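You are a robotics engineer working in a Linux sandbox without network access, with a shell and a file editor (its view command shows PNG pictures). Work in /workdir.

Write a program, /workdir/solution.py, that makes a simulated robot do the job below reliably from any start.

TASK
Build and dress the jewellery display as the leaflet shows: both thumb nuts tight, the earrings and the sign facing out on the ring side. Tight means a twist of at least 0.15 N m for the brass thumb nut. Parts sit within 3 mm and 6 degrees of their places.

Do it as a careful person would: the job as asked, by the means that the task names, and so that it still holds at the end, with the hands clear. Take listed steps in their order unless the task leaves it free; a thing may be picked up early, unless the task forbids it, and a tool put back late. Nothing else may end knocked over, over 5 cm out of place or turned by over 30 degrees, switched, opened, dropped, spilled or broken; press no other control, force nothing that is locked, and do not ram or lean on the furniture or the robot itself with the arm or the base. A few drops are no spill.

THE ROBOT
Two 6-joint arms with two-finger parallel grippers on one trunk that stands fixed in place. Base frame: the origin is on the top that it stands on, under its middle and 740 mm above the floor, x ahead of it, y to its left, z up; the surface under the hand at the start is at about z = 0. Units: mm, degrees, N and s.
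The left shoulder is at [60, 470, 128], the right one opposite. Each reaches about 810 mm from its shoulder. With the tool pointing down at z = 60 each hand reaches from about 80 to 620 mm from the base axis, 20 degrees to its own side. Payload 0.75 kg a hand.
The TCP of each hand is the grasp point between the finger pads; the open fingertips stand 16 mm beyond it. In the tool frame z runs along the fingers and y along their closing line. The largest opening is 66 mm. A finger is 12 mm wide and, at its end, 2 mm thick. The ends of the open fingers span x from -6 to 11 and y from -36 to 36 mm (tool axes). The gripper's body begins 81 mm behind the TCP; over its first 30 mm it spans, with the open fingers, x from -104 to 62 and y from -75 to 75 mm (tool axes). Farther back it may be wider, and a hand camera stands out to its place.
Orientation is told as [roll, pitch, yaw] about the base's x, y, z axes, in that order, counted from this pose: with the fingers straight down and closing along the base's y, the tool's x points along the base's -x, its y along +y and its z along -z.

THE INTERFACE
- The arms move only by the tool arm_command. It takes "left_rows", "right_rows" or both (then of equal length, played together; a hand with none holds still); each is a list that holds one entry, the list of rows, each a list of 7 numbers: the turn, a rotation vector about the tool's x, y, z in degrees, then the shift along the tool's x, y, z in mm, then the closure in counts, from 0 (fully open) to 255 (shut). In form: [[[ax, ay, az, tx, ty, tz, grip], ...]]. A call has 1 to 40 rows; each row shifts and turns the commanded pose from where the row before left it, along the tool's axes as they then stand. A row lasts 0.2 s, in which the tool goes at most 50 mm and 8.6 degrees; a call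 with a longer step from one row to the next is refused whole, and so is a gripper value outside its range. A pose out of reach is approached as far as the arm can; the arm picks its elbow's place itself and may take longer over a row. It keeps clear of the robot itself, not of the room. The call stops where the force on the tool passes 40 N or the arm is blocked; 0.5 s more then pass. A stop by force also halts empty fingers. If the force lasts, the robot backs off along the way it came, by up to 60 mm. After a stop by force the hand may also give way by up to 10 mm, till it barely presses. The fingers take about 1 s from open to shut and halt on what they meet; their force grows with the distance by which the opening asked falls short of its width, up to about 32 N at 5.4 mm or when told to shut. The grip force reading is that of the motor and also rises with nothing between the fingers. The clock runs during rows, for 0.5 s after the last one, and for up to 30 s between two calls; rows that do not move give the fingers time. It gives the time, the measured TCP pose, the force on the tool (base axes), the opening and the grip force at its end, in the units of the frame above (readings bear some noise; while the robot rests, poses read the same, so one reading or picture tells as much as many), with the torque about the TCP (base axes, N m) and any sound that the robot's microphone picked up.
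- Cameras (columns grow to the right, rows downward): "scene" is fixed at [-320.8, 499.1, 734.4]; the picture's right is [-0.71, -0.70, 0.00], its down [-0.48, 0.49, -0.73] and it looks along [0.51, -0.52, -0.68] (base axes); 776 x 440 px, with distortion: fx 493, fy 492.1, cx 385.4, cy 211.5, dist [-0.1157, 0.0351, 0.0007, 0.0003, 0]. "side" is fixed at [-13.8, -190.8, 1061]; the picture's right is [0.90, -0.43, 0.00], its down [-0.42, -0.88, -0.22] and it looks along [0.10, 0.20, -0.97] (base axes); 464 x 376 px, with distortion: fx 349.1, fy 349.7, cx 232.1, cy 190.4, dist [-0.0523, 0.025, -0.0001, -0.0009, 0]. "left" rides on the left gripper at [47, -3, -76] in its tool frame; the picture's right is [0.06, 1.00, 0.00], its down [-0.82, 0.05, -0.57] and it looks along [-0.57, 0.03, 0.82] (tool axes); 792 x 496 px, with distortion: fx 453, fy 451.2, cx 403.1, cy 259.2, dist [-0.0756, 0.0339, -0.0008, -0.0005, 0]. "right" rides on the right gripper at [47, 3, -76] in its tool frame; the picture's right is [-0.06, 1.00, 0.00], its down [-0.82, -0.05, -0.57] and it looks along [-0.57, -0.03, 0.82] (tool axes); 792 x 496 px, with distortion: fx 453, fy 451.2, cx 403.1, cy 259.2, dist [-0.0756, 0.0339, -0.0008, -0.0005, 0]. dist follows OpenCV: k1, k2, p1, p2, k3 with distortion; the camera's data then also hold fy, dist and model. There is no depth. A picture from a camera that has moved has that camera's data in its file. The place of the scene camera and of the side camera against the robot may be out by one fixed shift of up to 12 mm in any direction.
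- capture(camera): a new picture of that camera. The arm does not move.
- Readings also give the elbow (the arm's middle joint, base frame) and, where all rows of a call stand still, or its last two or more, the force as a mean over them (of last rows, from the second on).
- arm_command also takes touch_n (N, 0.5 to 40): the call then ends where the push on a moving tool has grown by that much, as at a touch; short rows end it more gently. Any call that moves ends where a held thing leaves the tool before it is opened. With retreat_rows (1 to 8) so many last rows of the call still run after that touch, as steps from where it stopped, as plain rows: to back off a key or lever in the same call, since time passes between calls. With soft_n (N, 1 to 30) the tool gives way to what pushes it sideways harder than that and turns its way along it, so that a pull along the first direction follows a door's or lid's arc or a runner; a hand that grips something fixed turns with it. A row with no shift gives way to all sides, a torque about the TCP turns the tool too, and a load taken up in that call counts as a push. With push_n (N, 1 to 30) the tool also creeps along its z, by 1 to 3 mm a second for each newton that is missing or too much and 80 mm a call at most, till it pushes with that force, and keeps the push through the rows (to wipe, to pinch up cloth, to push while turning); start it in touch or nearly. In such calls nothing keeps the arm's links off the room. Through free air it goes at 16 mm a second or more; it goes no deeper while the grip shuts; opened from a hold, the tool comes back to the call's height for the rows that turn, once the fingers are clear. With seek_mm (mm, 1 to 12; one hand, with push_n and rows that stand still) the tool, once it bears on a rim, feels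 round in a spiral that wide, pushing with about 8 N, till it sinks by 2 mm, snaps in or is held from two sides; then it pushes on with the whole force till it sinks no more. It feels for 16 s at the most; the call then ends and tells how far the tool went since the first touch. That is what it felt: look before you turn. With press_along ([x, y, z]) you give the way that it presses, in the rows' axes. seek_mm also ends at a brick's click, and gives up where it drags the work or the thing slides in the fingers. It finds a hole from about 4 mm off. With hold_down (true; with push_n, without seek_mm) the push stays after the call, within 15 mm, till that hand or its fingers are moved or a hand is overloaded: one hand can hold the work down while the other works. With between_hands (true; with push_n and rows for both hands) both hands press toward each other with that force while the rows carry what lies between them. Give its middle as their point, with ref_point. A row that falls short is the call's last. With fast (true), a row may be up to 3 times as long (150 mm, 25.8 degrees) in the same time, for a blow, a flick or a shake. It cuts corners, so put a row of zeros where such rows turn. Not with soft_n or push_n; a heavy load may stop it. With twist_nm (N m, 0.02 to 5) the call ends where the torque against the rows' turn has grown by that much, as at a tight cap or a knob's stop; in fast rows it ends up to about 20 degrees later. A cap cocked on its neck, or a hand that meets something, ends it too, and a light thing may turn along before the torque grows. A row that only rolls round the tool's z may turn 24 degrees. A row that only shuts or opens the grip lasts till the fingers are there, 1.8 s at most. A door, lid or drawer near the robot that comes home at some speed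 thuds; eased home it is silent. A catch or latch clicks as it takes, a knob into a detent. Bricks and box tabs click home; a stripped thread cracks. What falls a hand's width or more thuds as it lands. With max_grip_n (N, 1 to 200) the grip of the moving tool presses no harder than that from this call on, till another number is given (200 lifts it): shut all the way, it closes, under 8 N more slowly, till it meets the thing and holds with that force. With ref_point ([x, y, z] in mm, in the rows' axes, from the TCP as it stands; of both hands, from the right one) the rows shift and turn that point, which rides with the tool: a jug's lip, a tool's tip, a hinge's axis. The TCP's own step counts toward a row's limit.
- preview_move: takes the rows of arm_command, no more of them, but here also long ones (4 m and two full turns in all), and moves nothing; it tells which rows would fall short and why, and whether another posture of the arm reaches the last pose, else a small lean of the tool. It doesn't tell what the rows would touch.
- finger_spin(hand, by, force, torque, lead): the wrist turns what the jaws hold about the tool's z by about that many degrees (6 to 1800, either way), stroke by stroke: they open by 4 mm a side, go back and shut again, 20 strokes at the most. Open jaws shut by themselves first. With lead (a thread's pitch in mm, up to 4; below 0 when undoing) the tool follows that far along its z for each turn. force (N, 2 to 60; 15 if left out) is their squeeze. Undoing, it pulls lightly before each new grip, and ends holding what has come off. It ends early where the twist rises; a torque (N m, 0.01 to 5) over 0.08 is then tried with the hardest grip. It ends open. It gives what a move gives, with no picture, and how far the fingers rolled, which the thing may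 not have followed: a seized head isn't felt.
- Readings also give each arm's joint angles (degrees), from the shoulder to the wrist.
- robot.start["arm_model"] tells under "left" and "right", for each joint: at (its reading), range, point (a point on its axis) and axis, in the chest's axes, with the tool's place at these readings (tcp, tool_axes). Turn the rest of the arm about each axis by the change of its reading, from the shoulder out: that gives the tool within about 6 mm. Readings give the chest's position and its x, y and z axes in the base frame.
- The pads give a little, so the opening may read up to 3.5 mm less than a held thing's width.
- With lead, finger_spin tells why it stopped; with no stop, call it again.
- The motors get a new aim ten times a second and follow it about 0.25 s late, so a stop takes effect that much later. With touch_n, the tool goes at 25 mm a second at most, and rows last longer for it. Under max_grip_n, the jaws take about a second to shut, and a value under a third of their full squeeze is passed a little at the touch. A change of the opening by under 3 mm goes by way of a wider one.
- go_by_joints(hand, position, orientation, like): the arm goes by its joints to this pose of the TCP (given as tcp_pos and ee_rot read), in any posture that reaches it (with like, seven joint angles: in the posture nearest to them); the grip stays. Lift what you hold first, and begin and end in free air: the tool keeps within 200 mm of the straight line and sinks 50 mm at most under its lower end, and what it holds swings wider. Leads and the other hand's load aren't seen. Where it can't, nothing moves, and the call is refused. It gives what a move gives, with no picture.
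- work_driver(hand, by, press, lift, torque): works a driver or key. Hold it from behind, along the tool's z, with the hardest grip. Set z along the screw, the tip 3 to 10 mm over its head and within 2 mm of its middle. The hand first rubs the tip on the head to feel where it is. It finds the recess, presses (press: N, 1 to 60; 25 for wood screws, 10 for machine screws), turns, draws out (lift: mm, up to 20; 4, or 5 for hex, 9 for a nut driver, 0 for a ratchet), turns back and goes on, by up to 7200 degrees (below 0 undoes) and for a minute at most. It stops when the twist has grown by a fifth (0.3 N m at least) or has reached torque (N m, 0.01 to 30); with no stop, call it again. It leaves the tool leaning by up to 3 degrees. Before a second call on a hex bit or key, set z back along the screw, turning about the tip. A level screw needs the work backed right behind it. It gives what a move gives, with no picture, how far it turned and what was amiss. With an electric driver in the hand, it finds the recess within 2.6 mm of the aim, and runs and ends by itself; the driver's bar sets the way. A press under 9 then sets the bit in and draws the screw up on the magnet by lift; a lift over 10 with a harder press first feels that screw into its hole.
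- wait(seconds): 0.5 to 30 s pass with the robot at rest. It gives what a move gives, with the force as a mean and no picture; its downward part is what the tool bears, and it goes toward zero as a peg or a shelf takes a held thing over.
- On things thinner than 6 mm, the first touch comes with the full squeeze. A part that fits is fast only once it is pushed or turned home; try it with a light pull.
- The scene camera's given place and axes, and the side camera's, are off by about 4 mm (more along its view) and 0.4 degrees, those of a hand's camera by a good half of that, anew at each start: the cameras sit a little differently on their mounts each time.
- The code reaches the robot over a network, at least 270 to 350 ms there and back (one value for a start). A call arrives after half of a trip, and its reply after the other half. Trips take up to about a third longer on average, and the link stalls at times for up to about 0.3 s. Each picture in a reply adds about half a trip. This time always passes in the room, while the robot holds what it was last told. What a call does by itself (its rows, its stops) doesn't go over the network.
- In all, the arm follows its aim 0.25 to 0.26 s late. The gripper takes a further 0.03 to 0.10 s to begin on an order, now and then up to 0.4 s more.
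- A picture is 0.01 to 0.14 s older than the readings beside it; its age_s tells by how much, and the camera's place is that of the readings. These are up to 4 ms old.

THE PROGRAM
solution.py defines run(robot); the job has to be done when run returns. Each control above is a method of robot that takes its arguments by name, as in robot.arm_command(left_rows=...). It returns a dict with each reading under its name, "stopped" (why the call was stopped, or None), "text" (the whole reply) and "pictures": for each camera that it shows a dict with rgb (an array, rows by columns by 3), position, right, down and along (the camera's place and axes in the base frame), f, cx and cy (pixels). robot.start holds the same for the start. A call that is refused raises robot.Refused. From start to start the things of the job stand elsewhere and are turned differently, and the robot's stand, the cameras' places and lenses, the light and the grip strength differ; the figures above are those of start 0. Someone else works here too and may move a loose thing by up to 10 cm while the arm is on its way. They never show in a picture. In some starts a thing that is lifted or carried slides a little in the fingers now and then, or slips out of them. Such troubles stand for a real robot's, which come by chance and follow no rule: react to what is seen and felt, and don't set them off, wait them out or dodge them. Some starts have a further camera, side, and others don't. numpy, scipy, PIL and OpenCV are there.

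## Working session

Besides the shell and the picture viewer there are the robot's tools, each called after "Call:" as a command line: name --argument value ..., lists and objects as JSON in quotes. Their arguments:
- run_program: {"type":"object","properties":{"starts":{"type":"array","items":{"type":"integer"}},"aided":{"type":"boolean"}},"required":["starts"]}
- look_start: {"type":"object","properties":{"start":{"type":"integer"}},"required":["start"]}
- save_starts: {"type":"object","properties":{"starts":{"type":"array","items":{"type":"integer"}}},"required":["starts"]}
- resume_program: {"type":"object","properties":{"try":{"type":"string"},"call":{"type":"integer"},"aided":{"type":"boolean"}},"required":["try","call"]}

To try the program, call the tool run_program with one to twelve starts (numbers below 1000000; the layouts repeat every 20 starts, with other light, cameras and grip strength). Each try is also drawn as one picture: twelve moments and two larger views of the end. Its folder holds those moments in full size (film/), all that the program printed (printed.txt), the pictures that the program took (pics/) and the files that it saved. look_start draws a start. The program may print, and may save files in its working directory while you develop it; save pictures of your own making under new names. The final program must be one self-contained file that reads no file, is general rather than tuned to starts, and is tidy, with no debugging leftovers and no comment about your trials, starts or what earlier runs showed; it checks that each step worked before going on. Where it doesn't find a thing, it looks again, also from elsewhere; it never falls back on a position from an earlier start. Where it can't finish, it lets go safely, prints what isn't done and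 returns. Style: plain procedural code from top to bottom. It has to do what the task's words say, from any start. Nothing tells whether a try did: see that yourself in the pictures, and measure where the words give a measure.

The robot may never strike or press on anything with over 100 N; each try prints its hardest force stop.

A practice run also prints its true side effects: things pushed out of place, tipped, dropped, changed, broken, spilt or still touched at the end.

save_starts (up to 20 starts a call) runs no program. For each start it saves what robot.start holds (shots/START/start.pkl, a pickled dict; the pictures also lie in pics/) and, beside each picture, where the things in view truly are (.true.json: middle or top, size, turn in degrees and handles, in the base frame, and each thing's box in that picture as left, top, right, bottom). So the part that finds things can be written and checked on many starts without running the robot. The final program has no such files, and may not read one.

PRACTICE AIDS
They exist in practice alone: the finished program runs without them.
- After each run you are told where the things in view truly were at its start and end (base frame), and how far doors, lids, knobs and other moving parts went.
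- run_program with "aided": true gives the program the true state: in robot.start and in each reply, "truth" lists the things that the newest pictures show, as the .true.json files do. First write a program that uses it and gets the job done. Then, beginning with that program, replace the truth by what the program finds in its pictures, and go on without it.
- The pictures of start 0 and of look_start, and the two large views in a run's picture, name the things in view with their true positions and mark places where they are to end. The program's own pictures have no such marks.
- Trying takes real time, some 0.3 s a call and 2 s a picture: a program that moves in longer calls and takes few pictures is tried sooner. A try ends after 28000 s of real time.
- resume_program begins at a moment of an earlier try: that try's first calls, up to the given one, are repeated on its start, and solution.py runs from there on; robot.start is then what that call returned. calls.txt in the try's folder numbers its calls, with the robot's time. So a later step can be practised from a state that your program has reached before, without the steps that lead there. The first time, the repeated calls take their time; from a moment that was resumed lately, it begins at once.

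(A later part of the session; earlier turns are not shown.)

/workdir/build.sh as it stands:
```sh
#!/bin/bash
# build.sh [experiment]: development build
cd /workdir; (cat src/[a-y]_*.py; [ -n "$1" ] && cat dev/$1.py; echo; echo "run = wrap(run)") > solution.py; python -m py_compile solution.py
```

Call:
run_program --starts '[22,23,26,28]' --aided true

```text
start 22: the program ran to its end; ended at 602 s after 235 calls; force stops 0; side effects: none; picture: runs/023_start22/film.png
truly, at the start (base frame, mm): display base middle [288.0, 8.0, 13.0], turned -97.0 degrees; square post middle [304.0, 198.0, 60.0], turned -66.0 degrees; square post middle [381.0, -205.0, 60.0], turned -63.0 degrees; slotted shelf middle [118.0, -117.0, 8.0], turned -94.0 degrees; ring cone middle [120.0, 112.0, 27.0], turned 107.0 degrees; jade ring middle [246.0, 336.0, 5.0], turned -72.0 degrees; ring cone middle [88.0, 284.0, 27.0], turned -144.0 degrees; amber ring middle [181.0, 286.0, 5.0], turned -160.0 degrees; ring cone middle [407.0, 301.0, 27.0], turned -35.0 degrees; amethyst ring middle [405.0, -54.0, 5.0], turned -132.0 degrees; turquoise earring card middle [228.0, -273.0, 41.0], turned -107.0 degrees; carnelian earring card middle [320.0, -213.0, 41.0], turned -107.0 degrees; lapis earring card middle [253.0, -192.0, 41.0], turned -107.0 degrees; small sign middle [294.0, -294.0, 31.0], turned -107.0 degrees; brass thumb nut middle [253.0, 216.0, 8.0], turned -70.0 degrees; brass thumb nut middle [204.0, -387.0, 8.0], turned -93.0 degrees
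truly, at the end (base frame, mm): display base middle [289.0, 9.0, 13.0], turned -97.0 degrees; square post middle [311.0, -107.0, 70.0], turned -7.0 degrees; square post middle [338.0, 116.0, 70.0], turned -97.0 degrees; slotted shelf middle [118.0, -117.0, 8.0], turned -94.0 degrees; ring cone middle [120.0, 112.0, 27.0], turned 107.0 degrees; jade ring middle [246.0, 336.0, 5.0], turned -72.0 degrees; ring cone middle [88.0, 284.0, 27.0], turned -144.0 degrees; amber ring middle [181.0, 286.0, 5.0], turned -160.0 degrees; ring cone middle [407.0, 301.0, 27.0], turned -35.0 degrees; amethyst ring middle [405.0, -54.0, 5.0], turned -132.0 degrees; turquoise earring card middle [228.0, -273.0, 41.0], turned -107.0 degrees; carnelian earring card middle [320.0, -213.0, 41.0], turned -107.0 degrees; lapis earring card middle [253.0, -192.0, 41.0], turned -107.0 degrees; small sign middle [294.0, -294.0, 31.0], turned -107.0 degrees; brass thumb nut middle [253.0, 216.0, 8.0], turned -70.0 degrees; brass thumb nut middle [204.0, -387.0, 8.0], turned -93.0 degrees
('post', 'tilt', 30)
Trying again: the post has slipped out of the fingers
Not done: cones, rings, sign, posts, shelf, nuts, tightening the nuts, earring cards, straightening the cards

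start 23: the program ran to its end; ended at 519 s after 203 calls; force stops 0; side effects: none; picture: runs/023_start23/film.png
truly, at the start (base frame, mm): display base middle [344.0, -38.0, 13.0], turned -103.0 degrees; square post middle [439.0, 205.0, 60.0], turned -96.0 degrees; square post middle [417.0, -220.0, 60.0], turned -125.0 degrees; slotted shelf middle [155.0, -96.0, 8.0], turned -82.0 degrees; ring cone middle [407.0, 140.0, 27.0], turned 95.0 degrees; jade ring middle [300.0, 189.0, 5.0], turned -92.0 degrees; ring cone middle [487.0, 22.0, 27.0], turned -35.0 degrees; amber ring middle [273.0, 398.0, 5.0], turned 19.0 degrees; ring cone middle [290.0, 325.0, 27.0], turned -7.0 degrees; amethyst ring middle [493.0, 139.0, 5.0], turned 27.0 degrees; turquoise earring card middle [304.0, -372.0, 41.0], turned -90.0 degrees; carnelian earring card middle [374.0, -287.0, 41.0], turned -90.0 degrees; lapis earring card middle [304.0, -287.0, 41.0], turned -90.0 degrees; small sign middle [373.0, -372.0, 31.0], turned -90.0 degrees; brass thumb nut middle [321.0, 271.0, 8.0], turned 131.0 degrees; brass thumb nut middle [468.0, -294.0, 8.0], turned -27.0 degrees
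truly, at the end (base frame, mm): display base middle [344.0, -38.0, 13.0], turned -103.0 degrees; square post middle [439.0, 205.0, 60.0], turned -96.0 degrees; square post middle [417.0, -220.0, 60.0], turned -125.0 degrees; slotted shelf middle [155.0, -96.0, 8.0], turned -82.0 degrees; ring cone middle [407.0, 140.0, 27.0], turned 95.0 degrees; jade ring middle [333.0, 65.0, 36.0], turned 63.0 degrees; ring cone middle [487.0, 22.0, 27.0], turned -35.0 degrees; amber ring middle [273.0, 398.0, 5.0], turned 19.0 degrees; ring cone middle [333.0, 66.0, 46.0], turned -153.0 degrees; amethyst ring middle [493.0, 139.0, 5.0], turned 27.0 degrees; turquoise earring card middle [304.0, -372.0, 41.0], turned -90.0 degrees; carnelian earring card middle [374.0, -287.0, 41.0], turned -90.0 degrees; lapis earring card middle [304.0, -287.0, 41.0], turned -90.0 degrees; small sign middle [373.0, -372.0, 31.0], turned -90.0 degrees; brass thumb nut middle [321.0, 271.0, 8.0], turned 131.0 degrees; brass thumb nut middle [468.0, -294.0, 8.0], turned -27.0 degrees
('jade', 'over', 0)
Trying again: the jade has slipped out of the fingers
Not done: cones, rings, sign, posts, shelf, nuts, tightening the nuts, earring cards, straightening the cards

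start 26: the program ran to its end; ended at 696 s after 304 calls; force stops 0; side effects: none; picture: runs/023_start26/film.png
truly, at the start (base frame, mm): display base middle [415.0, 10.0, 13.0], turned -90.0 degrees; square post middle [423.0, 235.0, 60.0], turned -99.0 degrees; square post middle [458.0, -241.0, 60.0], turned -64.0 degrees; slotted shelf middle [268.0, -32.0, 8.0], turned 92.0 degrees; ring cone middle [129.0, 220.0, 27.0], turned 116.0 degrees; jade ring middle [291.0, 145.0, 5.0], turned 113.0 degrees; ring cone middle [494.0, 315.0, 27.0], turned -100.0 degrees; amber ring middle [475.0, 240.0, 5.0], turned 6.0 degrees; ring cone middle [341.0, 187.0, 27.0], turned 179.0 degrees; amethyst ring middle [308.0, 232.0, 5.0], turned 120.0 degrees; turquoise earring card middle [261.0, -302.0, 41.0], turned -92.0 degrees; carnelian earring card middle [335.0, -221.0, 41.0], turned -92.0 degrees; lapis earring card middle [265.0, -218.0, 41.0], turned -92.0 degrees; small sign middle [330.0, -305.0, 31.0], turned -92.0 degrees; brass thumb nut middle [317.0, 303.0, 8.0], turned -96.0 degrees; brass thumb nut middle [404.0, -307.0, 8.0], turned 101.0 degrees
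truly, at the end (base frame, mm): display base middle [415.0, 10.0, 13.0], turned -90.0 degrees; square post middle [451.0, 122.0, 70.0], turned -90.0 degrees; square post middle [452.0, -102.0, 70.0], turned -90.0 degrees; slotted shelf middle [451.0, 10.0, 113.0], turned 90.0 degrees; ring cone middle [129.0, 220.0, 27.0], turned 116.0 degrees; ring cone middle [494.0, 315.0, 27.0], turned -100.0 degrees; amber ring middle [475.0, 240.0, 5.0], turned 6.0 degrees; ring cone middle [341.0, 187.0, 27.0], turned 179.0 degrees; amethyst ring middle [308.0, 232.0, 5.0], turned 120.0 degrees; turquoise earring card middle [261.0, -302.0, 41.0], turned -92.0 degrees; carnelian earring card middle [335.0, -221.0, 41.0], turned -92.0 degrees; lapis earring card middle [265.0, -218.0, 41.0], turned -92.0 degrees; small sign middle [330.0, -305.0, 31.0], turned -92.0 degrees; brass thumb nut middle [452.0, -102.0, 135.0], turned 75.0 degrees; card stock block middle [297.0, -266.0, 9.0], turned -92.0 degrees
('nut', 'over', 0)
Trying again: the nut has slipped out of the fingers
Not done: cones, rings, sign, posts, shelf, nuts, tightening the nuts, earring cards, straightening the cards

start 28: the program ran to its end; ended at 895 s after 360 calls; force stops 0; side effects: none; picture: runs/023_start28/film.png
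truly, at the start (base frame, mm): display base middle [354.0, -11.0, 13.0], turned -86.0 degrees; square post middle [448.0, 220.0, 60.0], turned -100.0 degrees; square post middle [436.0, -194.0, 60.0], turned -59.0 degrees; slotted shelf middle [239.0, -24.0, 8.0], turned 90.0 degrees; ring cone middle [151.0, 192.0, 27.0], turned 39.0 degrees; jade ring middle [178.0, -10.0, 5.0], turned 9.0 degrees; ring cone middle [313.0, 238.0, 27.0], turned -35.0 degrees; amber ring middle [513.0, 310.0, 5.0], turned -65.0 degrees; ring cone middle [427.0, 168.0, 27.0], turned 28.0 degrees; amethyst ring middle [221.0, 279.0, 5.0], turned 168.0 degrees; turquoise earring card middle [271.0, -329.0, 41.0], turned -61.0 degrees; carnelian earring card middle [291.0, -221.0, 41.0], turned -61.0 degrees; lapis earring card middle [230.0, -255.0, 41.0], turned -61.0 degrees; small sign middle [332.0, -295.0, 31.0], turned -61.0 degrees; brass thumb nut middle [134.0, 57.0, 8.0], turned 88.0 degrees; brass thumb nut middle [459.0, 51.0, 8.0], turned -139.0 degrees
truly, at the end (base frame, mm): display base middle [354.0, -11.0, 13.0], turned -86.0 degrees; square post middle [382.0, 103.0, 70.0], turned -86.0 degrees; square post middle [397.0, -121.0, 70.0], turned -86.0 degrees; slotted shelf middle [390.0, -9.0, 113.0], turned 94.0 degrees; ring cone middle [151.0, 192.0, 27.0], turned 39.0 degrees; jade ring middle [178.0, -10.0, 5.0], turned 9.0 degrees; ring cone middle [313.0, 238.0, 27.0], turned -35.0 degrees; amber ring middle [513.0, 310.0, 5.0], turned -65.0 degrees; ring cone middle [427.0, 168.0, 27.0], turned 28.0 degrees; amethyst ring middle [221.0, 279.0, 5.0], turned 168.0 degrees; turquoise earring card middle [238.0, 30.0, 3.0], turned -85.0 degrees; carnelian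 earring card middle [290.0, -221.0, 41.0], turned -61.0 degrees; lapis earring card middle [229.0, -255.0, 41.0], turned -61.0 degrees; small sign middle [330.0, -296.0, 31.0], turned -61.0 degrees; brass thumb nut middle [134.0, 57.0, 8.0], turned 88.0 degrees; brass thumb nut middle [459.0, 51.0, 8.0], turned -139.0 degrees
('turquoise', 'over', 0)
Trying again: the shelf has slipped out of the fingers
Trying again: slipped
Giving up: not found: turquoise
Not done: cones, rings, sign, posts, shelf, nuts, tightening the nuts, earring cards, straightening the cards
```

```bash
cd /workdir && ./build.sh; df -h . | tail -1; du -sh runs
```

```text
/dev/vda        252G  9.5G   72G  12% /
7.8G	runs
```

Call:
run_program --starts '[1000,1001,1002,1003,1004,1005,1006,1007,1008,1009,1010,45]' --aided true

```text
start 1000: the program ran to its end; ended at 2049 s after 1006 calls; force stops 1, the hardest at 40 N; side effects: none; picture: runs/024_start1000/film.png
truly, at the start (base frame, mm): display base middle [301.0, 7.0, 13.0], turned -87.0 degrees; square post middle [340.0, 192.0, 60.0], turned -112.0 degrees; square post middle [401.0, -83.0, 60.0], turned -86.0 degrees; slotted shelf middle [195.0, 10.0, 8.0], turned -90.0 degrees; ring cone middle [67.0, 201.0, 27.0], turned 112.0 degrees; jade ring middle [331.0, 302.0, 5.0], turned 113.0 degrees; ring cone middle [452.0, 305.0, 27.0], turned -19.0 degrees; amber ring middle [110.0, 149.0, 5.0], turned -56.0 degrees; ring cone middle [277.0, 214.0, 27.0], turned -17.0 degrees; amethyst ring middle [126.0, 332.0, 5.0], turned 100.0 degrees; turquoise earring card middle [172.0, -377.0, 41.0], turned -89.0 degrees; carnelian earring card middle [241.0, -291.0, 41.0], turned -89.0 degrees; lapis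 earring card middle [171.0, -292.0, 41.0], turned -89.0 degrees; small sign middle [241.0, -376.0, 31.0], turned -89.0 degrees; brass thumb nut middle [95.0, -6.0, 8.0], turned 79.0 degrees; brass thumb nut middle [17.0, -293.0, 8.0], turned -147.0 degrees
truly, at the end (base frame, mm): display base middle [298.0, 1.0, 13.0], turned -90.0 degrees; square post middle [334.0, 113.0, 70.0], turned -92.0 degrees; square post middle [334.0, -110.0, 70.0], turned -91.0 degrees; slotted shelf middle [335.0, 1.0, 113.0], turned -90.0 degrees; ring cone middle [265.0, 46.0, 46.0], turned 108.0 degrees; jade ring middle [265.0, 101.0, 36.0], turned 74.0 degrees; ring cone middle [264.0, 101.0, 46.0], turned 83.0 degrees; amber ring middle [266.0, 47.0, 36.0], turned -178.0 degrees; ring cone middle [264.0, -9.0, 46.0], turned 40.0 degrees; amethyst ring middle [265.0, -9.0, 36.0], turned 29.0 degrees; turquoise earring card middle [331.0, 57.0, 144.0], turned -90.0 degrees; carnelian earring card middle [331.0, 2.0, 144.0], turned -90.0 degrees; lapis earring card middle [331.0, -54.0, 144.0], turned -90.0 degrees; small sign middle [264.0, -80.0, 39.0], turned -90.0 degrees; brass thumb nut middle [334.0, 113.0, 129.0], turned 166.0 degrees; brass thumb nut middle [335.0, -110.0, 129.0], turned 4.0 degrees
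Trying again: the fingers didn't close on the amethyst as they should
Trying again: the turquoise doesn't sit right
The display is built and dressed.

start 1001: the program ran to its end; ended at 1658 s after 798 calls; force stops 0; side effects: none; picture: runs/024_start1001/film.png
truly, at the start (base frame, mm): display base middle [407.0, 16.0, 13.0], turned -89.0 degrees; square post middle [433.0, 180.0, 60.0], turned -89.0 degrees; square post middle [419.0, -199.0, 60.0], turned -58.0 degrees; slotted shelf middle [127.0, -95.0, 8.0], turned 73.0 degrees; ring cone middle [246.0, 87.0, 27.0], turned 142.0 degrees; jade ring middle [516.0, 60.0, 5.0], turned 12.0 degrees; ring cone middle [189.0, 143.0, 27.0], turned -51.0 degrees; amber ring middle [230.0, 341.0, 5.0], turned -128.0 degrees; ring cone middle [324.0, 260.0, 27.0], turned 157.0 degrees; amethyst ring middle [461.0, 396.0, 5.0], turned -109.0 degrees; turquoise earring card middle [388.0, -405.0, 41.0], turned -64.0 degrees; carnelian earring card middle [413.0, -298.0, 41.0], turned -64.0 degrees; lapis earring card middle [350.0, -329.0, 41.0], turned -64.0 degrees; small sign middle [450.0, -374.0, 31.0], turned -64.0 degrees; brass thumb nut middle [286.0, 151.0, 8.0], turned 141.0 degrees; brass thumb nut middle [524.0, -246.0, 8.0], turned -99.0 degrees
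truly, at the end (base frame, mm): display base middle [404.0, 13.0, 13.0], turned -91.0 degrees; square post middle [443.0, 125.0, 70.0], turned -93.0 degrees; square post middle [437.0, -99.0, 70.0], turned -94.0 degrees; slotted shelf middle [440.0, 13.0, 113.0], turned 88.0 degrees; ring cone middle [373.0, 114.0, 46.0], turned -20.0 degrees; jade ring middle [373.0, 115.0, 36.0], turned 119.0 degrees; ring cone middle [371.0, 59.0, 46.0], turned 43.0 degrees; amber ring middle [372.0, 58.0, 36.0], turned -53.0 degrees; ring cone middle [370.0, 4.0, 46.0], turned -140.0 degrees; amethyst ring middle [370.0, 3.0, 36.0], turned -83.0 degrees; turquoise earring card middle [438.0, 69.0, 144.0], turned -92.0 degrees; carnelian earring card middle [437.0, 13.0, 144.0], turned -92.0 degrees; lapis earring card middle [435.0, -43.0, 144.0], turned -92.0 degrees; small sign middle [368.0, -67.0, 39.0], turned -91.0 degrees; brass thumb nut middle [443.0, 125.0, 129.0], turned -13.0 degrees; brass thumb nut middle [437.0, -99.0, 129.0], turned -101.0 degrees
The display is built and dressed.

start 1002: the program ran to its end; ended at 1711 s after 821 calls; force stops 0; side effects: none; picture: runs/024_start1002/film.png
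truly, at the start (base frame, mm): display base middle [288.0, 8.0, 13.0], turned -97.0 degrees; square post middle [304.0, 198.0, 60.0], turned -66.0 degrees; square post middle [381.0, -205.0, 60.0], turned -63.0 degrees; slotted shelf middle [118.0, -117.0, 8.0], turned -94.0 degrees; ring cone middle [120.0, 112.0, 27.0], turned 107.0 degrees; jade ring middle [246.0, 336.0, 5.0], turned -72.0 degrees; ring cone middle [88.0, 284.0, 27.0], turned -144.0 degrees; amber ring middle [181.0, 286.0, 5.0], turned -160.0 degrees; ring cone middle [407.0, 301.0, 27.0], turned -35.0 degrees; amethyst ring middle [405.0, -54.0, 5.0], turned -132.0 degrees; turquoise earring card middle [228.0, -273.0, 41.0], turned -107.0 degrees; carnelian earring card middle [320.0, -213.0, 41.0], turned -107.0 degrees; lapis earring card middle [253.0, -192.0, 41.0], turned -107.0 degrees; small sign middle [294.0, -294.0, 31.0], turned -107.0 degrees; brass thumb nut middle [253.0, 216.0, 8.0], turned -70.0 degrees; brass thumb nut middle [204.0, -387.0, 8.0], turned -93.0 degrees
truly, at the end (base frame, mm): display base middle [286.0, 3.0, 13.0], turned -99.0 degrees; square post middle [340.0, 108.0, 70.0], turned -11.0 degrees; square post middle [304.0, -114.0, 70.0], turned 78.0 degrees; slotted shelf middle [322.0, -3.0, 113.0], turned -99.0 degrees; ring cone middle [269.0, 107.0, 46.0], turned 130.0 degrees; jade ring middle [269.0, 106.0, 36.0], turned -142.0 degrees; ring cone middle [251.0, -1.0, 46.0], turned 159.0 degrees; amber ring middle [261.0, 53.0, 36.0], turned 159.0 degrees; ring cone middle [260.0, 52.0, 46.0], turned -151.0 degrees; amethyst ring middle [252.0, -1.0, 36.0], turned -92.0 degrees; turquoise earring card middle [328.0, 53.0, 144.0], turned -99.0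 degrees; carnelian earring card middle [319.0, -2.0, 144.0], turned -99.0 degrees; lapis earring card middle [310.0, -57.0, 144.0], turned -99.0 degrees; small sign middle [240.0, -72.0, 39.0], turned -99.0 degrees; brass thumb nut middle [340.0, 108.0, 129.0], turned 88.0 degrees; brass thumb nut middle [304.0, -114.0, 129.0], turned 132.0 degrees
The display is built and dressed.

start 1003: the program ran to its end; ended at 1752 s after 844 calls; force stops 0; side effects: none; picture: runs/024_start1003/film.png
truly, at the start (base frame, mm): display base middle [344.0, -38.0, 13.0], turned -103.0 degrees; square post middle [439.0, 205.0, 60.0], turned -96.0 degrees; square post middle [417.0, -220.0, 60.0], turned -125.0 degrees; slotted shelf middle [155.0, -96.0, 8.0], turned -82.0 degrees; ring cone middle [407.0, 140.0, 27.0], turned 95.0 degrees; jade ring middle [300.0, 189.0, 5.0], turned -92.0 degrees; ring cone middle [487.0, 22.0, 27.0], turned -35.0 degrees; amber ring middle [273.0, 398.0, 5.0], turned 19.0 degrees; ring cone middle [290.0, 325.0, 27.0], turned -7.0 degrees; amethyst ring middle [493.0, 139.0, 5.0], turned 27.0 degrees; turquoise earring card middle [304.0, -372.0, 41.0], turned -90.0 degrees; carnelian earring card middle [374.0, -287.0, 41.0], turned -90.0 degrees; lapis earring card middle [304.0, -287.0, 41.0], turned -90.0 degrees; small sign middle [373.0, -372.0, 31.0], turned -90.0 degrees; brass thumb nut middle [321.0, 271.0, 8.0], turned 131.0 degrees; brass thumb nut middle [468.0, -294.0, 8.0], turned -27.0 degrees
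truly, at the end (base frame, mm): display base middle [341.0, -39.0, 13.0], turned -104.0 degrees; square post middle [403.0, 61.0, 70.0], turned -106.0 degrees; square post middle [350.0, -157.0, 70.0], turned -106.0 degrees; slotted shelf middle [377.0, -47.0, 113.0], turned -104.0 degrees; ring cone middle [319.0, 12.0, 46.0], turned 65.0 degrees; jade ring middle [333.0, 65.0, 36.0], turned 14.0 degrees; ring cone middle [306.0, -41.0, 46.0], turned -95.0 degrees; amber ring middle [319.0, 12.0, 36.0], turned 113.0 degrees; ring cone middle [332.0, 66.0, 46.0], turned -147.0 degrees; amethyst ring middle [307.0, -42.0, 36.0], turned -164.0 degrees; turquoise earring card middle [387.0, 8.0, 144.0], turned -104.0 degrees; carnelian earring card middle [374.0, -46.0, 144.0], turned -104.0 degrees; lapis earring card middle [361.0, -101.0, 144.0], turned -104.0 degrees; small sign middle [289.0, -111.0, 39.0], turned -104.0 degrees; brass thumb nut middle [403.0, 61.0, 129.0], turned -136.0 degrees; brass thumb nut middle [350.0, -157.0, 129.0], turned -108.0 degrees
Trying again: the cone isn't where it was expected
The display is built and dressed.

start 1004: the program ran to its end; ended at 1547 s after 764 calls; force stops 0; side effects: none; picture: runs/024_start1004/film.png
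truly, at the start (base frame, mm): display base middle [387.0, -59.0, 13.0], turned -90.0 degrees; square post middle [499.0, 187.0, 60.0], turned -94.0 degrees; square post middle [390.0, -288.0, 60.0], turned -104.0 degrees; slotted shelf middle [220.0, -98.0, 8.0], turned 90.0 degrees; ring cone middle [486.0, 64.0, 27.0], turned -112.0 degrees; jade ring middle [213.0, 86.0, 5.0], turned 18.0 degrees; ring cone middle [368.0, 374.0, 27.0], turned -165.0 degrees; amber ring middle [132.0, 268.0, 5.0], turned 20.0 degrees; ring cone middle [147.0, -6.0, 27.0], turned 30.0 degrees; amethyst ring middle [433.0, 191.0, 5.0], turned -79.0 degrees; turquoise earring card middle [241.0, -374.0, 41.0], turned -105.0 degrees; carnelian earring card middle [331.0, -309.0, 41.0], turned -105.0 degrees; lapis earring card middle [263.0, -291.0, 41.0], turned -105.0 degrees; small sign middle [308.0, -391.0, 31.0], turned -105.0 degrees; brass thumb nut middle [429.0, 137.0, 8.0], turned 9.0 degrees; brass thumb nut middle [286.0, -144.0, 8.0], turned 128.0 degrees
truly, at the end (base frame, mm): display base middle [385.0, -61.0, 13.0], turned -92.0 degrees; square post middle [424.0, 50.0, 70.0], turned 177.0 degrees; square post middle [417.0, -175.0, 70.0], turned 176.0 degrees; slotted shelf middle [421.0, -62.0, 113.0], turned -92.0 degrees; ring cone middle [351.0, -71.0, 46.0], turned 159.0 degrees; jade ring middle [355.0, 40.0, 36.0], turned -11.0 degrees; ring cone middle [354.0, 39.0, 46.0], turned -81.0 degrees; amber ring middle [352.0, -17.0, 36.0], turned 120.0 degrees; ring cone middle [352.0, -16.0, 46.0], turned -1.0 degrees; amethyst ring middle [351.0, -72.0, 36.0], turned -110.0 degrees; turquoise earring card middle [419.0, -6.0, 144.0], turned -92.0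 degrees; carnelian earring card middle [417.0, -62.0, 144.0], turned -92.0 degrees; lapis earring card middle [416.0, -118.0, 144.0], turned -92.0 degrees; small sign middle [349.0, -142.0, 39.0], turned -91.0 degrees; brass thumb nut middle [424.0, 50.0, 129.0], turned 24.0 degrees; brass thumb nut middle [417.0, -175.0, 129.0], turned -160.0 degrees
The display is built and dressed.

start 1005: the program ran to its end; ended at 1661 s after 817 calls; force stops 0; side effects: none; picture: runs/024_start1005/film.png
truly, at the start (base frame, mm): display base middle [380.0, 30.0, 13.0], turned -97.0 degrees; square post middle [446.0, 247.0, 60.0], turned -120.0 degrees; square post middle [418.0, -159.0, 60.0], turned -94.0 degrees; slotted shelf middle [240.0, 20.0, 8.0], turned -86.0 degrees; ring cone middle [175.0, 229.0, 27.0], turned -163.0 degrees; jade ring middle [375.0, 229.0, 5.0], turned -46.0 degrees; ring cone middle [442.0, 325.0, 27.0], turned -27.0 degrees; amber ring middle [288.0, 323.0, 5.0], turned 14.0 degrees; ring cone middle [253.0, 192.0, 27.0], turned -8.0 degrees; amethyst ring middle [265.0, 243.0, 5.0], turned 121.0 degrees; turquoise earring card middle [299.0, -377.0, 41.0], turned -85.0 degrees; carnelian earring card middle [362.0, -287.0, 41.0], turned -85.0 degrees; lapis earring card middle [292.0, -293.0, 41.0], turned -85.0 degrees; small sign middle [368.0, -371.0, 31.0], turned -85.0 degrees; brass thumb nut middle [150.0, 25.0, 8.0], turned -126.0 degrees; brass thumb nut middle [549.0, -249.0, 8.0], turned -108.0 degrees
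truly, at the end (base frame, mm): display base middle [376.0, 24.0, 13.0], turned -100.0 degrees; square post middle [430.0, 129.0, 70.0], turned -102.0 degrees; square post middle [392.0, -92.0, 70.0], turned -102.0 degrees; slotted shelf middle [412.0, 18.0, 113.0], turned -100.0 degrees; ring cone middle [350.0, 74.0, 46.0], turned 168.0 degrees; jade ring middle [360.0, 129.0, 36.0], turned -23.0 degrees; ring cone middle [341.0, 20.0, 46.0], turned -3.0 degrees; amber ring middle [351.0, 75.0, 36.0], turned -47.0 degrees; ring cone middle [359.0, 128.0, 46.0], turned -95.0 degrees; amethyst ring middle [342.0, 20.0, 36.0], turned -43.0 degrees; turquoise earring card middle [417.0, 75.0, 144.0], turned -100.0 degrees; carnelian earring card middle [408.0, 18.0, 144.0], turned -100.0 degrees; lapis earring card middle [399.0, -37.0, 144.0], turned -100.0 degrees; small sign middle [329.0, -51.0, 39.0], turned -100.0 degrees; brass thumb nut middle [430.0, 129.0, 129.0], turned -103.0 degrees; brass thumb nut middle [392.0, -92.0, 129.0], turned -130.0 degrees
Trying again: the nut isn't where it was expected
The display is built and dressed.

start 1006: the program ran to its end; ended at 1655 s after 815 calls; force stops 0; side effects: none; picture: runs/024_start1006/film.png
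truly, at the start (base frame, mm): display base middle [415.0, 10.0, 13.0], turned -90.0 degrees; square post middle [423.0, 235.0, 60.0], turned -99.0 degrees; square post middle [458.0, -241.0, 60.0], turned -64.0 degrees; slotted shelf middle [268.0, -32.0, 8.0], turned 92.0 degrees; ring cone middle [129.0, 220.0, 27.0], turned 116.0 degrees; jade ring middle [291.0, 145.0, 5.0], turned 113.0 degrees; ring cone middle [494.0, 315.0, 27.0], turned -100.0 degrees; amber ring middle [475.0, 240.0, 5.0], turned 6.0 degrees; ring cone middle [341.0, 187.0, 27.0], turned 179.0 degrees; amethyst ring middle [308.0, 232.0, 5.0], turned 120.0 degrees; turquoise earring card middle [261.0, -302.0, 41.0], turned -92.0 degrees; carnelian earring card middle [335.0, -221.0, 41.0], turned -92.0 degrees; lapis earring card middle [265.0, -218.0, 41.0], turned -92.0 degrees; small sign middle [330.0, -305.0, 31.0], turned -92.0 degrees; brass thumb nut middle [317.0, 303.0, 8.0], turned -96.0 degrees; brass thumb nut middle [404.0, -307.0, 8.0], turned 101.0 degrees
truly, at the end (base frame, mm): display base middle [411.0, 8.0, 13.0], turned -92.0 degrees; square post middle [451.0, 118.0, 70.0], turned -94.0 degrees; square post middle [444.0, -106.0, 70.0], turned -94.0 degrees; slotted shelf middle [448.0, 7.0, 113.0], turned 88.0 degrees; ring cone middle [377.0, -2.0, 46.0], turned -26.0 degrees; jade ring middle [382.0, 109.0, 36.0], turned 162.0 degrees; ring cone middle [379.0, 53.0, 46.0], turned 150.0 degrees; amber ring middle [379.0, 52.0, 36.0], turned 49.0 degrees; ring cone middle [381.0, 108.0, 46.0], turned 83.0 degrees; amethyst ring middle [378.0, -2.0, 36.0], turned -47.0 degrees; turquoise earring card middle [446.0, 64.0, 144.0], turned -92.0 degrees;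 carnelian earring card middle [444.0, 8.0, 144.0], turned -92.0 degrees; lapis earring card middle [443.0, -48.0, 144.0], turned -92.0 degrees; small sign middle [375.0, -73.0, 39.0], turned -92.0 degrees; brass thumb nut middle [451.0, 118.0, 129.0], turned -3.0 degrees; brass thumb nut middle [444.0, -106.0, 129.0], turned -31.0 degrees
The display is built and dressed.

start 1007: the program ran to its end; ended at 1658 s after 796 calls; force stops 0; side effects: none; picture: runs/024_start1007/film.png
truly, at the start (base frame, mm): display base middle [392.0, 23.0, 13.0], turned -95.0 degrees; square post middle [392.0, 261.0, 60.0], turned -84.0 degrees; square post middle [449.0, -217.0, 60.0], turned -70.0 degrees; slotted shelf middle [186.0, 69.0, 8.0], turned -104.0 degrees; ring cone middle [279.0, 452.0, 27.0], turned -156.0 degrees; jade ring middle [333.0, 232.0, 5.0], turned 0.0 degrees; ring cone middle [288.0, 190.0, 27.0], turned -92.0 degrees; amber ring middle [61.0, 185.0, 5.0], turned 53.0 degrees; ring cone middle [227.0, 274.0, 27.0], turned -96.0 degrees; amethyst ring middle [136.0, 259.0, 5.0], turned 42.0 degrees; turquoise earring card middle [257.0, -333.0, 41.0], turned -88.0 degrees; carnelian earring card middle [323.0, -246.0, 41.0], turned -88.0 degrees; lapis earring card middle [253.0, -249.0, 41.0], turned -88.0 degrees; small sign middle [326.0, -331.0, 31.0], turned -88.0 degrees; brass thumb nut middle [400.0, 198.0, 8.0], turned -121.0 degrees; brass thumb nut middle [387.0, -268.0, 8.0], turned 74.0 degrees
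truly, at the end (base frame, mm): display base middle [389.0, 21.0, 13.0], turned -96.0 degrees; square post middle [437.0, 128.0, 70.0], turned -8.0 degrees; square post middle [413.0, -95.0, 70.0], turned -8.0 degrees; slotted shelf middle [425.0, 17.0, 113.0], turned 84.0 degrees; ring cone middle [354.0, 14.0, 46.0], turned -112.0 degrees; jade ring middle [366.0, 124.0, 36.0], turned 23.0 degrees; ring cone middle [366.0, 123.0, 46.0], turned -172.0 degrees; amber ring middle [361.0, 69.0, 36.0], turned 169.0 degrees; ring cone middle [360.0, 69.0, 46.0], turned -143.0 degrees; amethyst ring middle [354.0, 15.0, 36.0], turned -163.0 degrees; turquoise earring card middle [428.0, 73.0, 144.0], turned -96.0 degrees; carnelian earring card middle [422.0, 18.0, 144.0], turned -96.0 degrees; lapis earring card middle [416.0, -38.0, 144.0], turned -96.0 degrees; small sign middle [347.0, -57.0, 39.0], turned -96.0 degrees; brass thumb nut middle [437.0, 128.0, 129.0], turned 33.0 degrees; brass thumb nut middle [413.0, -95.0, 129.0], turned -58.0 degrees
The display is built and dressed.

start 1008: the program ran to its end; ended at 1838 s after 862 calls; force stops 0; side effects: none; picture: runs/024_start1008/film.png
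truly, at the start (base frame, mm): display base middle [354.0, -11.0, 13.0], turned -86.0 degrees; square post middle [448.0, 220.0, 60.0], turned -100.0 degrees; square post middle [436.0, -194.0, 60.0], turned -59.0 degrees; slotted shelf middle [239.0, -24.0, 8.0], turned 90.0 degrees; ring cone middle [151.0, 192.0, 27.0], turned 39.0 degrees; jade ring middle [178.0, -10.0, 5.0], turned 9.0 degrees; ring cone middle [313.0, 238.0, 27.0], turned -35.0 degrees; amber ring middle [513.0, 310.0, 5.0], turned -65.0 degrees; ring cone middle [427.0, 168.0, 27.0], turned 28.0 degrees; amethyst ring middle [221.0, 279.0, 5.0], turned 168.0 degrees; turquoise earring card middle [271.0, -329.0, 41.0], turned -61.0 degrees; carnelian earring card middle [291.0, -221.0, 41.0], turned -61.0 degrees; lapis earring card middle [230.0, -255.0, 41.0], turned -61.0 degrees; small sign middle [332.0, -295.0, 31.0], turned -61.0 degrees; brass thumb nut middle [134.0, 57.0, 8.0], turned 88.0 degrees; brass thumb nut middle [459.0, 51.0, 8.0], turned -139.0 degrees
truly, at the end (base frame, mm): display base middle [351.0, -14.0, 13.0], turned -88.0 degrees; square post middle [383.0, 99.0, 70.0], turned -180.0 degrees; square post middle [391.0, -125.0, 70.0], turned -90.0 degrees; slotted shelf middle [387.0, -12.0, 113.0], turned 92.0 degrees; ring cone middle [315.0, 29.0, 46.0], turned -94.0 degrees; jade ring middle [314.0, 84.0, 36.0], turned -84.0 degrees; ring cone middle [314.0, 84.0, 46.0], turned -169.0 degrees; amber ring middle [315.0, 28.0, 36.0], turned 102.0 degrees; ring cone middle [317.0, -26.0, 46.0], turned -117.0 degrees; amethyst ring middle [318.0, -26.0, 36.0], turned 4.0 degrees; turquoise earring card middle [382.0, 44.0, 144.0], turned -88.0 degrees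; carnelian earring card middle [384.0, -12.0, 144.0], turned -88.0 degrees; lapis earring card middle [386.0, -68.0, 144.0], turned -88.0 degrees; small sign middle [320.0, -97.0, 39.0], turned -88.0 degrees; brass thumb nut middle [383.0, 99.0, 129.0], turned 3.0 degrees; brass thumb nut middle [391.0, -125.0, 129.0], turned 44.0 degrees
The display is built and dressed.

start 1009: the program ran to its end; ended at 2018 s after 944 calls; force stops 0; side effects: none; picture: runs/024_start1009/film.png
truly, at the start (base frame, mm): display base middle [415.0, -33.0, 13.0], turned -91.0 degrees; square post middle [479.0, 171.0, 60.0], turned -63.0 degrees; square post middle [363.0, -260.0, 60.0], turned -71.0 degrees; slotted shelf middle [164.0, -235.0, 8.0], turned -175.0 degrees; ring cone middle [251.0, -44.0, 27.0], turned 61.0 degrees; jade ring middle [256.0, -141.0, 5.0], turned 136.0 degrees; ring cone middle [111.0, 244.0, 27.0], turned -157.0 degrees; amber ring middle [323.0, 193.0, 5.0], turned 68.0 degrees; ring cone middle [314.0, 256.0, 27.0], turned 52.0 degrees; amethyst ring middle [357.0, 376.0, 5.0], turned -143.0 degrees; turquoise earring card middle [343.0, -434.0, 41.0], turned -88.0 degrees; carnelian earring card middle [411.0, -347.0, 41.0], turned -88.0 degrees; lapis earring card middle [341.0, -349.0, 41.0], turned -88.0 degrees; small sign middle [413.0, -431.0, 31.0], turned -88.0 degrees; brass thumb nut middle [294.0, 78.0, 8.0], turned -105.0 degrees; brass thumb nut middle [510.0, 54.0, 8.0], turned -79.0 degrees
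truly, at the end (base frame, mm): display base middle [413.0, -36.0, 13.0], turned -93.0 degrees; square post middle [454.0, 74.0, 70.0], turned -4.0 degrees; square post middle [444.0, -149.0, 70.0], turned 176.0 degrees; slotted shelf middle [449.0, -37.0, 113.0], turned 87.0 degrees; ring cone middle [382.0, 10.0, 46.0], turned 134.0 degrees; jade ring middle [384.0, 67.0, 36.0], turned -90.0 degrees; ring cone middle [379.0, -45.0, 46.0], turned -68.0 degrees; amber ring middle [383.0, 10.0, 36.0], turned 138.0 degrees; ring cone middle [384.0, 66.0, 46.0], turned -97.0 degrees; amethyst ring middle [379.0, -46.0, 36.0], turned 19.0 degrees; turquoise earring card middle [449.0, 19.0, 144.0], turned -93.0 degrees; carnelian earring card middle [446.0, -37.0, 144.0], turned -93.0 degrees; lapis earring card middle [444.0, -94.0, 144.0], turned -93.0 degrees; small sign middle [375.0, -116.0, 39.0], turned -93.0 degrees; brass thumb nut middle [444.0, -149.0, 129.0], turned -88.0 degrees; brass thumb nut middle [454.0, 74.0, 129.0], turned -143.0 degrees
The display is built and dressed.

start 1010: the program ran to its end; ended at 1651 s after 774 calls; force stops 0; side effects: none; picture: runs/024_start1010/film.png
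truly, at the start (base frame, mm): display base middle [439.0, -47.0, 13.0], turned -93.0 degrees; square post middle [447.0, 185.0, 60.0], turned -77.0 degrees; square post middle [363.0, -223.0, 60.0], turned -54.0 degrees; slotted shelf middle [160.0, -140.0, 8.0], turned -109.0 degrees; ring cone middle [210.0, 195.0, 27.0], turned -133.0 degrees; jade ring middle [261.0, 163.0, 5.0], turned -54.0 degrees; ring cone middle [341.0, 256.0, 27.0], turned 3.0 degrees; amber ring middle [395.0, 203.0, 5.0], turned 31.0 degrees; ring cone middle [334.0, 106.0, 27.0], turned -107.0 degrees; amethyst ring middle [218.0, 84.0, 5.0], turned -179.0 degrees; turquoise earring card middle [320.0, -455.0, 41.0], turned -76.0 degrees; carnelian earring card middle [366.0, -355.0, 41.0], turned -76.0 degrees; lapis earring card middle [298.0, -373.0, 41.0], turned -76.0 degrees; small sign middle [387.0, -438.0, 31.0], turned -76.0 degrees; brass thumb nut middle [438.0, 332.0, 8.0], turned 153.0 degrees; brass thumb nut middle [300.0, -248.0, 8.0], turned -87.0 degrees
truly, at the end (base frame, mm): display base middle [454.0, -51.0, 13.0], turned -100.0 degrees; square post middle [506.0, 49.0, 84.0], turned -106.0 degrees; square post middle [467.0, -170.0, 70.0], turned 170.0 degrees; slotted shelf middle [480.0, -62.0, 121.0], turned 82.0 degrees; ring cone middle [428.0, -1.0, 46.0], turned -63.0 degrees; jade ring middle [438.0, 52.0, 36.0], turned 147.0 degrees; ring cone middle [437.0, 53.0, 46.0], turned -111.0 degrees; amber ring middle [429.0, -2.0, 36.0], turned -94.0 degrees; ring cone middle [420.0, -55.0, 46.0], turned -94.0 degrees; amethyst ring middle [420.0, -55.0, 36.0], turned 171.0 degrees; turquoise earring card middle [319.0, -455.0, 41.0], turned -76.0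 degrees; carnelian earring card middle [365.0, -355.0, 41.0], turned -76.0 degrees; lapis earring card middle [298.0, -373.0, 41.0], turned -76.0 degrees; small sign middle [407.0, -126.0, 39.0], turned -100.0 degrees; brass thumb nut middle [493.0, 48.0, 143.0], turned -98.0 degrees; brass thumb nut middle [462.0, -173.0, 136.0], turned 124.0 degrees
Trying again: the nut isn't where it was expected
Trying again: the nut isn't where it was expected
Trying again: the nut isn't where it was expected
Giving up: the nut isn't where it was expected
Not done: tightening the nuts, earring cards, straightening the cards

start 45: the program ran to its end; ended at 1759 s after 853 calls; force stops 0; side effects: none; picture: runs/024_start45/film.png
truly, at the start (base frame, mm): display base middle [380.0, 30.0, 13.0], turned -97.0 degrees; square post middle [446.0, 247.0, 60.0], turned -120.0 degrees; square post middle [418.0, -159.0, 60.0], turned -94.0 degrees; slotted shelf middle [240.0, 20.0, 8.0], turned -86.0 degrees; ring cone middle [175.0, 229.0, 27.0], turned -163.0 degrees; jade ring middle [375.0, 229.0, 5.0], turned -46.0 degrees; ring cone middle [442.0, 325.0, 27.0], turned -27.0 degrees; amber ring middle [288.0, 323.0, 5.0], turned 14.0 degrees; ring cone middle [253.0, 192.0, 27.0], turned -8.0 degrees; amethyst ring middle [265.0, 243.0, 5.0], turned 121.0 degrees; turquoise earring card middle [299.0, -377.0, 41.0], turned -85.0 degrees; carnelian earring card middle [362.0, -287.0, 41.0], turned -85.0 degrees; lapis earring card middle [292.0, -293.0, 41.0], turned -85.0 degrees; small sign middle [368.0, -371.0, 31.0], turned -85.0 degrees; brass thumb nut middle [150.0, 25.0, 8.0], turned -126.0 degrees; brass thumb nut middle [549.0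, -249.0, 8.0], turned -108.0 degrees
truly, at the end (base frame, mm): display base middle [376.0, 25.0, 13.0], turned -99.0 degrees; square post middle [429.0, 130.0, 70.0], turned -101.0 degrees; square post middle [394.0, -91.0, 70.0], turned -11.0 degrees; slotted shelf middle [412.0, 20.0, 113.0], turned -99.0 degrees; ring cone middle [350.0, 74.0, 46.0], turned 168.0 degrees; jade ring middle [358.0, 128.0, 36.0], turned 156.0 degrees; ring cone middle [341.0, 20.0, 46.0], turned -4.0 degrees; amber ring middle [349.0, 74.0, 36.0], turned -54.0 degrees; ring cone middle [358.0, 129.0, 46.0], turned -105.0 degrees; amethyst ring middle [341.0, 19.0, 36.0], turned -49.0 degrees; turquoise earring card middle [417.0, 76.0, 144.0], turned -99.0 degrees; carnelian earring card middle [409.0, 21.0, 144.0], turned -99.0 degrees; lapis earring card middle [400.0, -35.0, 144.0], turned -99.0 degrees; small sign middle [330.0, -50.0, 39.0], turned -99.0 degrees; brass thumb nut middle [429.0, 130.0, 129.0], turned -104.0 degrees; brass thumb nut middle [394.0, -91.0, 129.0], turned -39.0 degrees
Trying again: the nut isn't where it was expected
The display is built and dressed.
```

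```bash
cd /workdir; n=$(grep -n "placed nut" runs/024_start1010/log.txt | tail -1 | cut -d: -f1); tail -n +$((n-2)) runs/024_start1010/log.txt | grep -v -E "SNAP|credit|recheck|TRUTH|leaflet|survey" | cut -c1-190 | head -50
```

```text
1036.0 c484 p166 measure [ 0.33 -0.07 -0.76] [ 0.89  0.08 -0.02] | nut 0.64/1.00 base 0.91/0.10 shelf 0.75/0.12 post 0.00/0.00 post 0.00/0.00 | nut 0.76/1.00 base 0.95/0.23 shelf 0.73/0.51 p
1036.0 c484 p166 placed nut 7 [-0.07  0.04  0.31  0.08 -0.95  0.24]
1044.7 c487 p167 measure [ 0.08 -0.1   0.08] | nut 0.68/1.00 base 0.95/0.14 post 0.00/0.00
1047.6 c489 p168 measure [ 0.03 -0.02 -0.06] | nut 0.62/1.00 base 0.95/0.11 post 0.00/0.00
1049.9 c490 p168 at nut [ 1.14 -1.86 -4.27  0.36  0.65 -0.1 ] 12.04
1052.3 c491 p168 settle 1.15 [ 0.05  0.47 -1.06 -0.08  0.65  0.1 ] [-0.04 -0.33  0.74  0.05 -0.46 -0.07]
1061.2 c494 p168 MOVED square post [488.  59.  70.] -95.00 4
1061.2 c494 p168 MOVED ring cone [415.  -1.  46.] -59.00 0
1061.2 c494 p168 MOVED jade ring [421.  53.  36.] 151.00 0
1061.2 c494 p168 MOVED ring cone [420.  53.  46.] -107.00 0
1061.2 c494 p168 MOVED amber ring [415.  -2.  36.] -90.00 0
1061.2 c494 p168 MOVED ring cone [411. -56.  46.] -90.00 0
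1061.2 c494 p168 MOVED amethyst ring [411. -56.  36.] 175.00 0
1061.2 c494 p168 stroke 152.26 0.08 23.50 116.15 [-4.3  4.8 -3.1]
1068.0 c498 p169 measure [-0.16  0.22 -0.34] | nut 0.59/1.00 base 0.94/0.12 post 0.00/0.00
1070.6 c499 p169 at nut [ 1.11  1.05 -1.85  0.05  0.04 -0.12] 13.91
1073.0 c500 p169 settle 2.07 [-0.14 -0.35  0.63 -0.   -0.11  0.06] [ 0.06 -0.08  0.3   0.05 -0.38 -0.11]
1075.4 c501 p169 settle 1.41 [-0.09 -0.19  0.2   0.2  -0.38 -0.13] [ 0.09 -0.02  0.23 -0.02 -0.24 -0.07]
1084.2 c504 p169 stroke 154.01 0.10 23.40 115.31 [ 6.6 -7.1  3.1]
1091.2 c508 p170 measure [ 0.04 -0.01 -0.26] | nut 0.63/1.00 base 0.95/0.12 post 0.00/0.00
1093.5 c509 p170 at nut [ 0.62 -0.23 -2.36  0.21  0.37 -0.02] 13.82
1095.9 c510 p170 settle 4.03 [-0.18  0.14  0.35  0.01 -0.12 -0.23] [ 0.22 -0.12 -0.01 -0.02 -0.16  0.1 ]
1098.3 c511 p170 settle 3.44 [ 0.2  -0.64  0.77  0.   -0.24  0.2 ] [ 0.15  0.11 -0.28 -0.02 -0.07  0.03]
1100.7 c512 p170 settle 0.88 [ 0.11  0.05 -0.2  -0.16  0.13  0.12] [ 0.12  0.1  -0.23  0.01 -0.11 -0.  ]
1109.5 c515 p170 stroke 152.51 0.08 23.70 114.46 [ 6.6 -7.2  3.3]
1116.2 c519 p171 measure [-0.03  0.13 -0.08] | nut 0.60/1.00 base 0.94/0.12 post 0.00/0.00
1118.7 c520 p171 at nut [ 0.49  2.55  0.07 -0.22 -0.25  0.17] 14.48
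1121.1 c521 p171 settle 2.28 [ 0.13  0.62 -0.84 -0.09  0.59 -0.09] [ 0.03 -0.34  0.36  0.08 -0.52  0.06]
1123.5 c522 p171 settle 3.26 [-0.12 -1.06  1.52  0.26 -1.38 -0.17] [ 0.07  0.03 -0.18 -0.01 -0.04  0.12]
1125.9 c523 p171 settle 2.94 [ 0.06 -0.66  0.8  -0.07 -0.79 -0.05] [ 0.06  0.2  -0.38  0.01  0.16  0.13]
1128.3 c524 p171 settle 1.29 [ 0.09 -0.07 -0.03 -0.1  -0.1   0.11] [ 0.03  0.22 -0.37  0.03  0.19  0.1 ]
1137.2 c527 p171 stroke 153.12 0.10 23.60 113.61 [ 3.  -3.2  0.9]
1143.8 c531 p172 measure [-0.05  0.    0.02] | nut 0.60/1.00 base 0.94/0.12 post 0.00/0.00
1146.2 c532 p172 at nut [ 0.64  0.98 -1.36  0.26  0.23  0.06] 14.50
1154.0 c535 p172 NOTE arm_command left stopped in row 21 (left hand): the held thing left the tool; the commanded pose is now the measured one
1154.0 c535 p172 stroke 73.56 -0.08 0.00 112.76 [ 12.  -10.4   6.4]
1166.2 c539 p173 measure [-0.15  0.11  0.51] | nut 0.71/1.00 base 0.95/0.17 post 0.00/0.00
1169.5 c541 p174 measure [-0.1   0.06  0.35] | nut 0.65/1.00 base 0.94/0.14 post 0.00/0.00
1172.4 c542 p174 at nut [  3.87  -0.05 -14.02   0.51   1.21  -0.11] 14.37
1174.8 c543 p174 settle 16.04 [ 0.08 -1.64  0.24 -0.06 -0.04 -0.13] [-0.06  1.15 -0.17  0.04  0.03  0.09]
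1177.2 c544 p174 settle 4.91 [-0.13 -0.33 -0.08  0.16 -0.44 -0.29] [-0.01  1.27 -0.14 -0.02  0.18  0.19]
1179.6 c545 p174 settle 3.16 [ 0.03  0.06 -0.65  0.09  0.3  -0.17] [-0.02  1.25  0.02 -0.04  0.1   0.24]
1182.0 c546 p174 settle 1.34 [-0.05  0.37 -0.74 -0.05  0.9   0.22] [-0.01  1.16  0.21 -0.02 -0.12  0.18]
1190.8 c549 p174 MOVED display base [450. -50.  13.] -98.00 0
1190.8 c549 p174 MOVED ring cone [422.  -1.  46.] -61.00 0
1190.8 c549 p174 MOVED jade ring [431.  53.  36.] 149.00 0
1190.8 c549 p174 MOVED ring cone [430.  53.  46.] -109.00 0
1190.8 c549 p174 MOVED amber ring [423.  -1.  36.] -92.00 0
1190.8 c549 p174 MOVED ring cone [416. -55.  46.] -92.00 0
1190.8 c549 p174 MOVED amethyst ring [416. -55.  36.] 173.00 0
```

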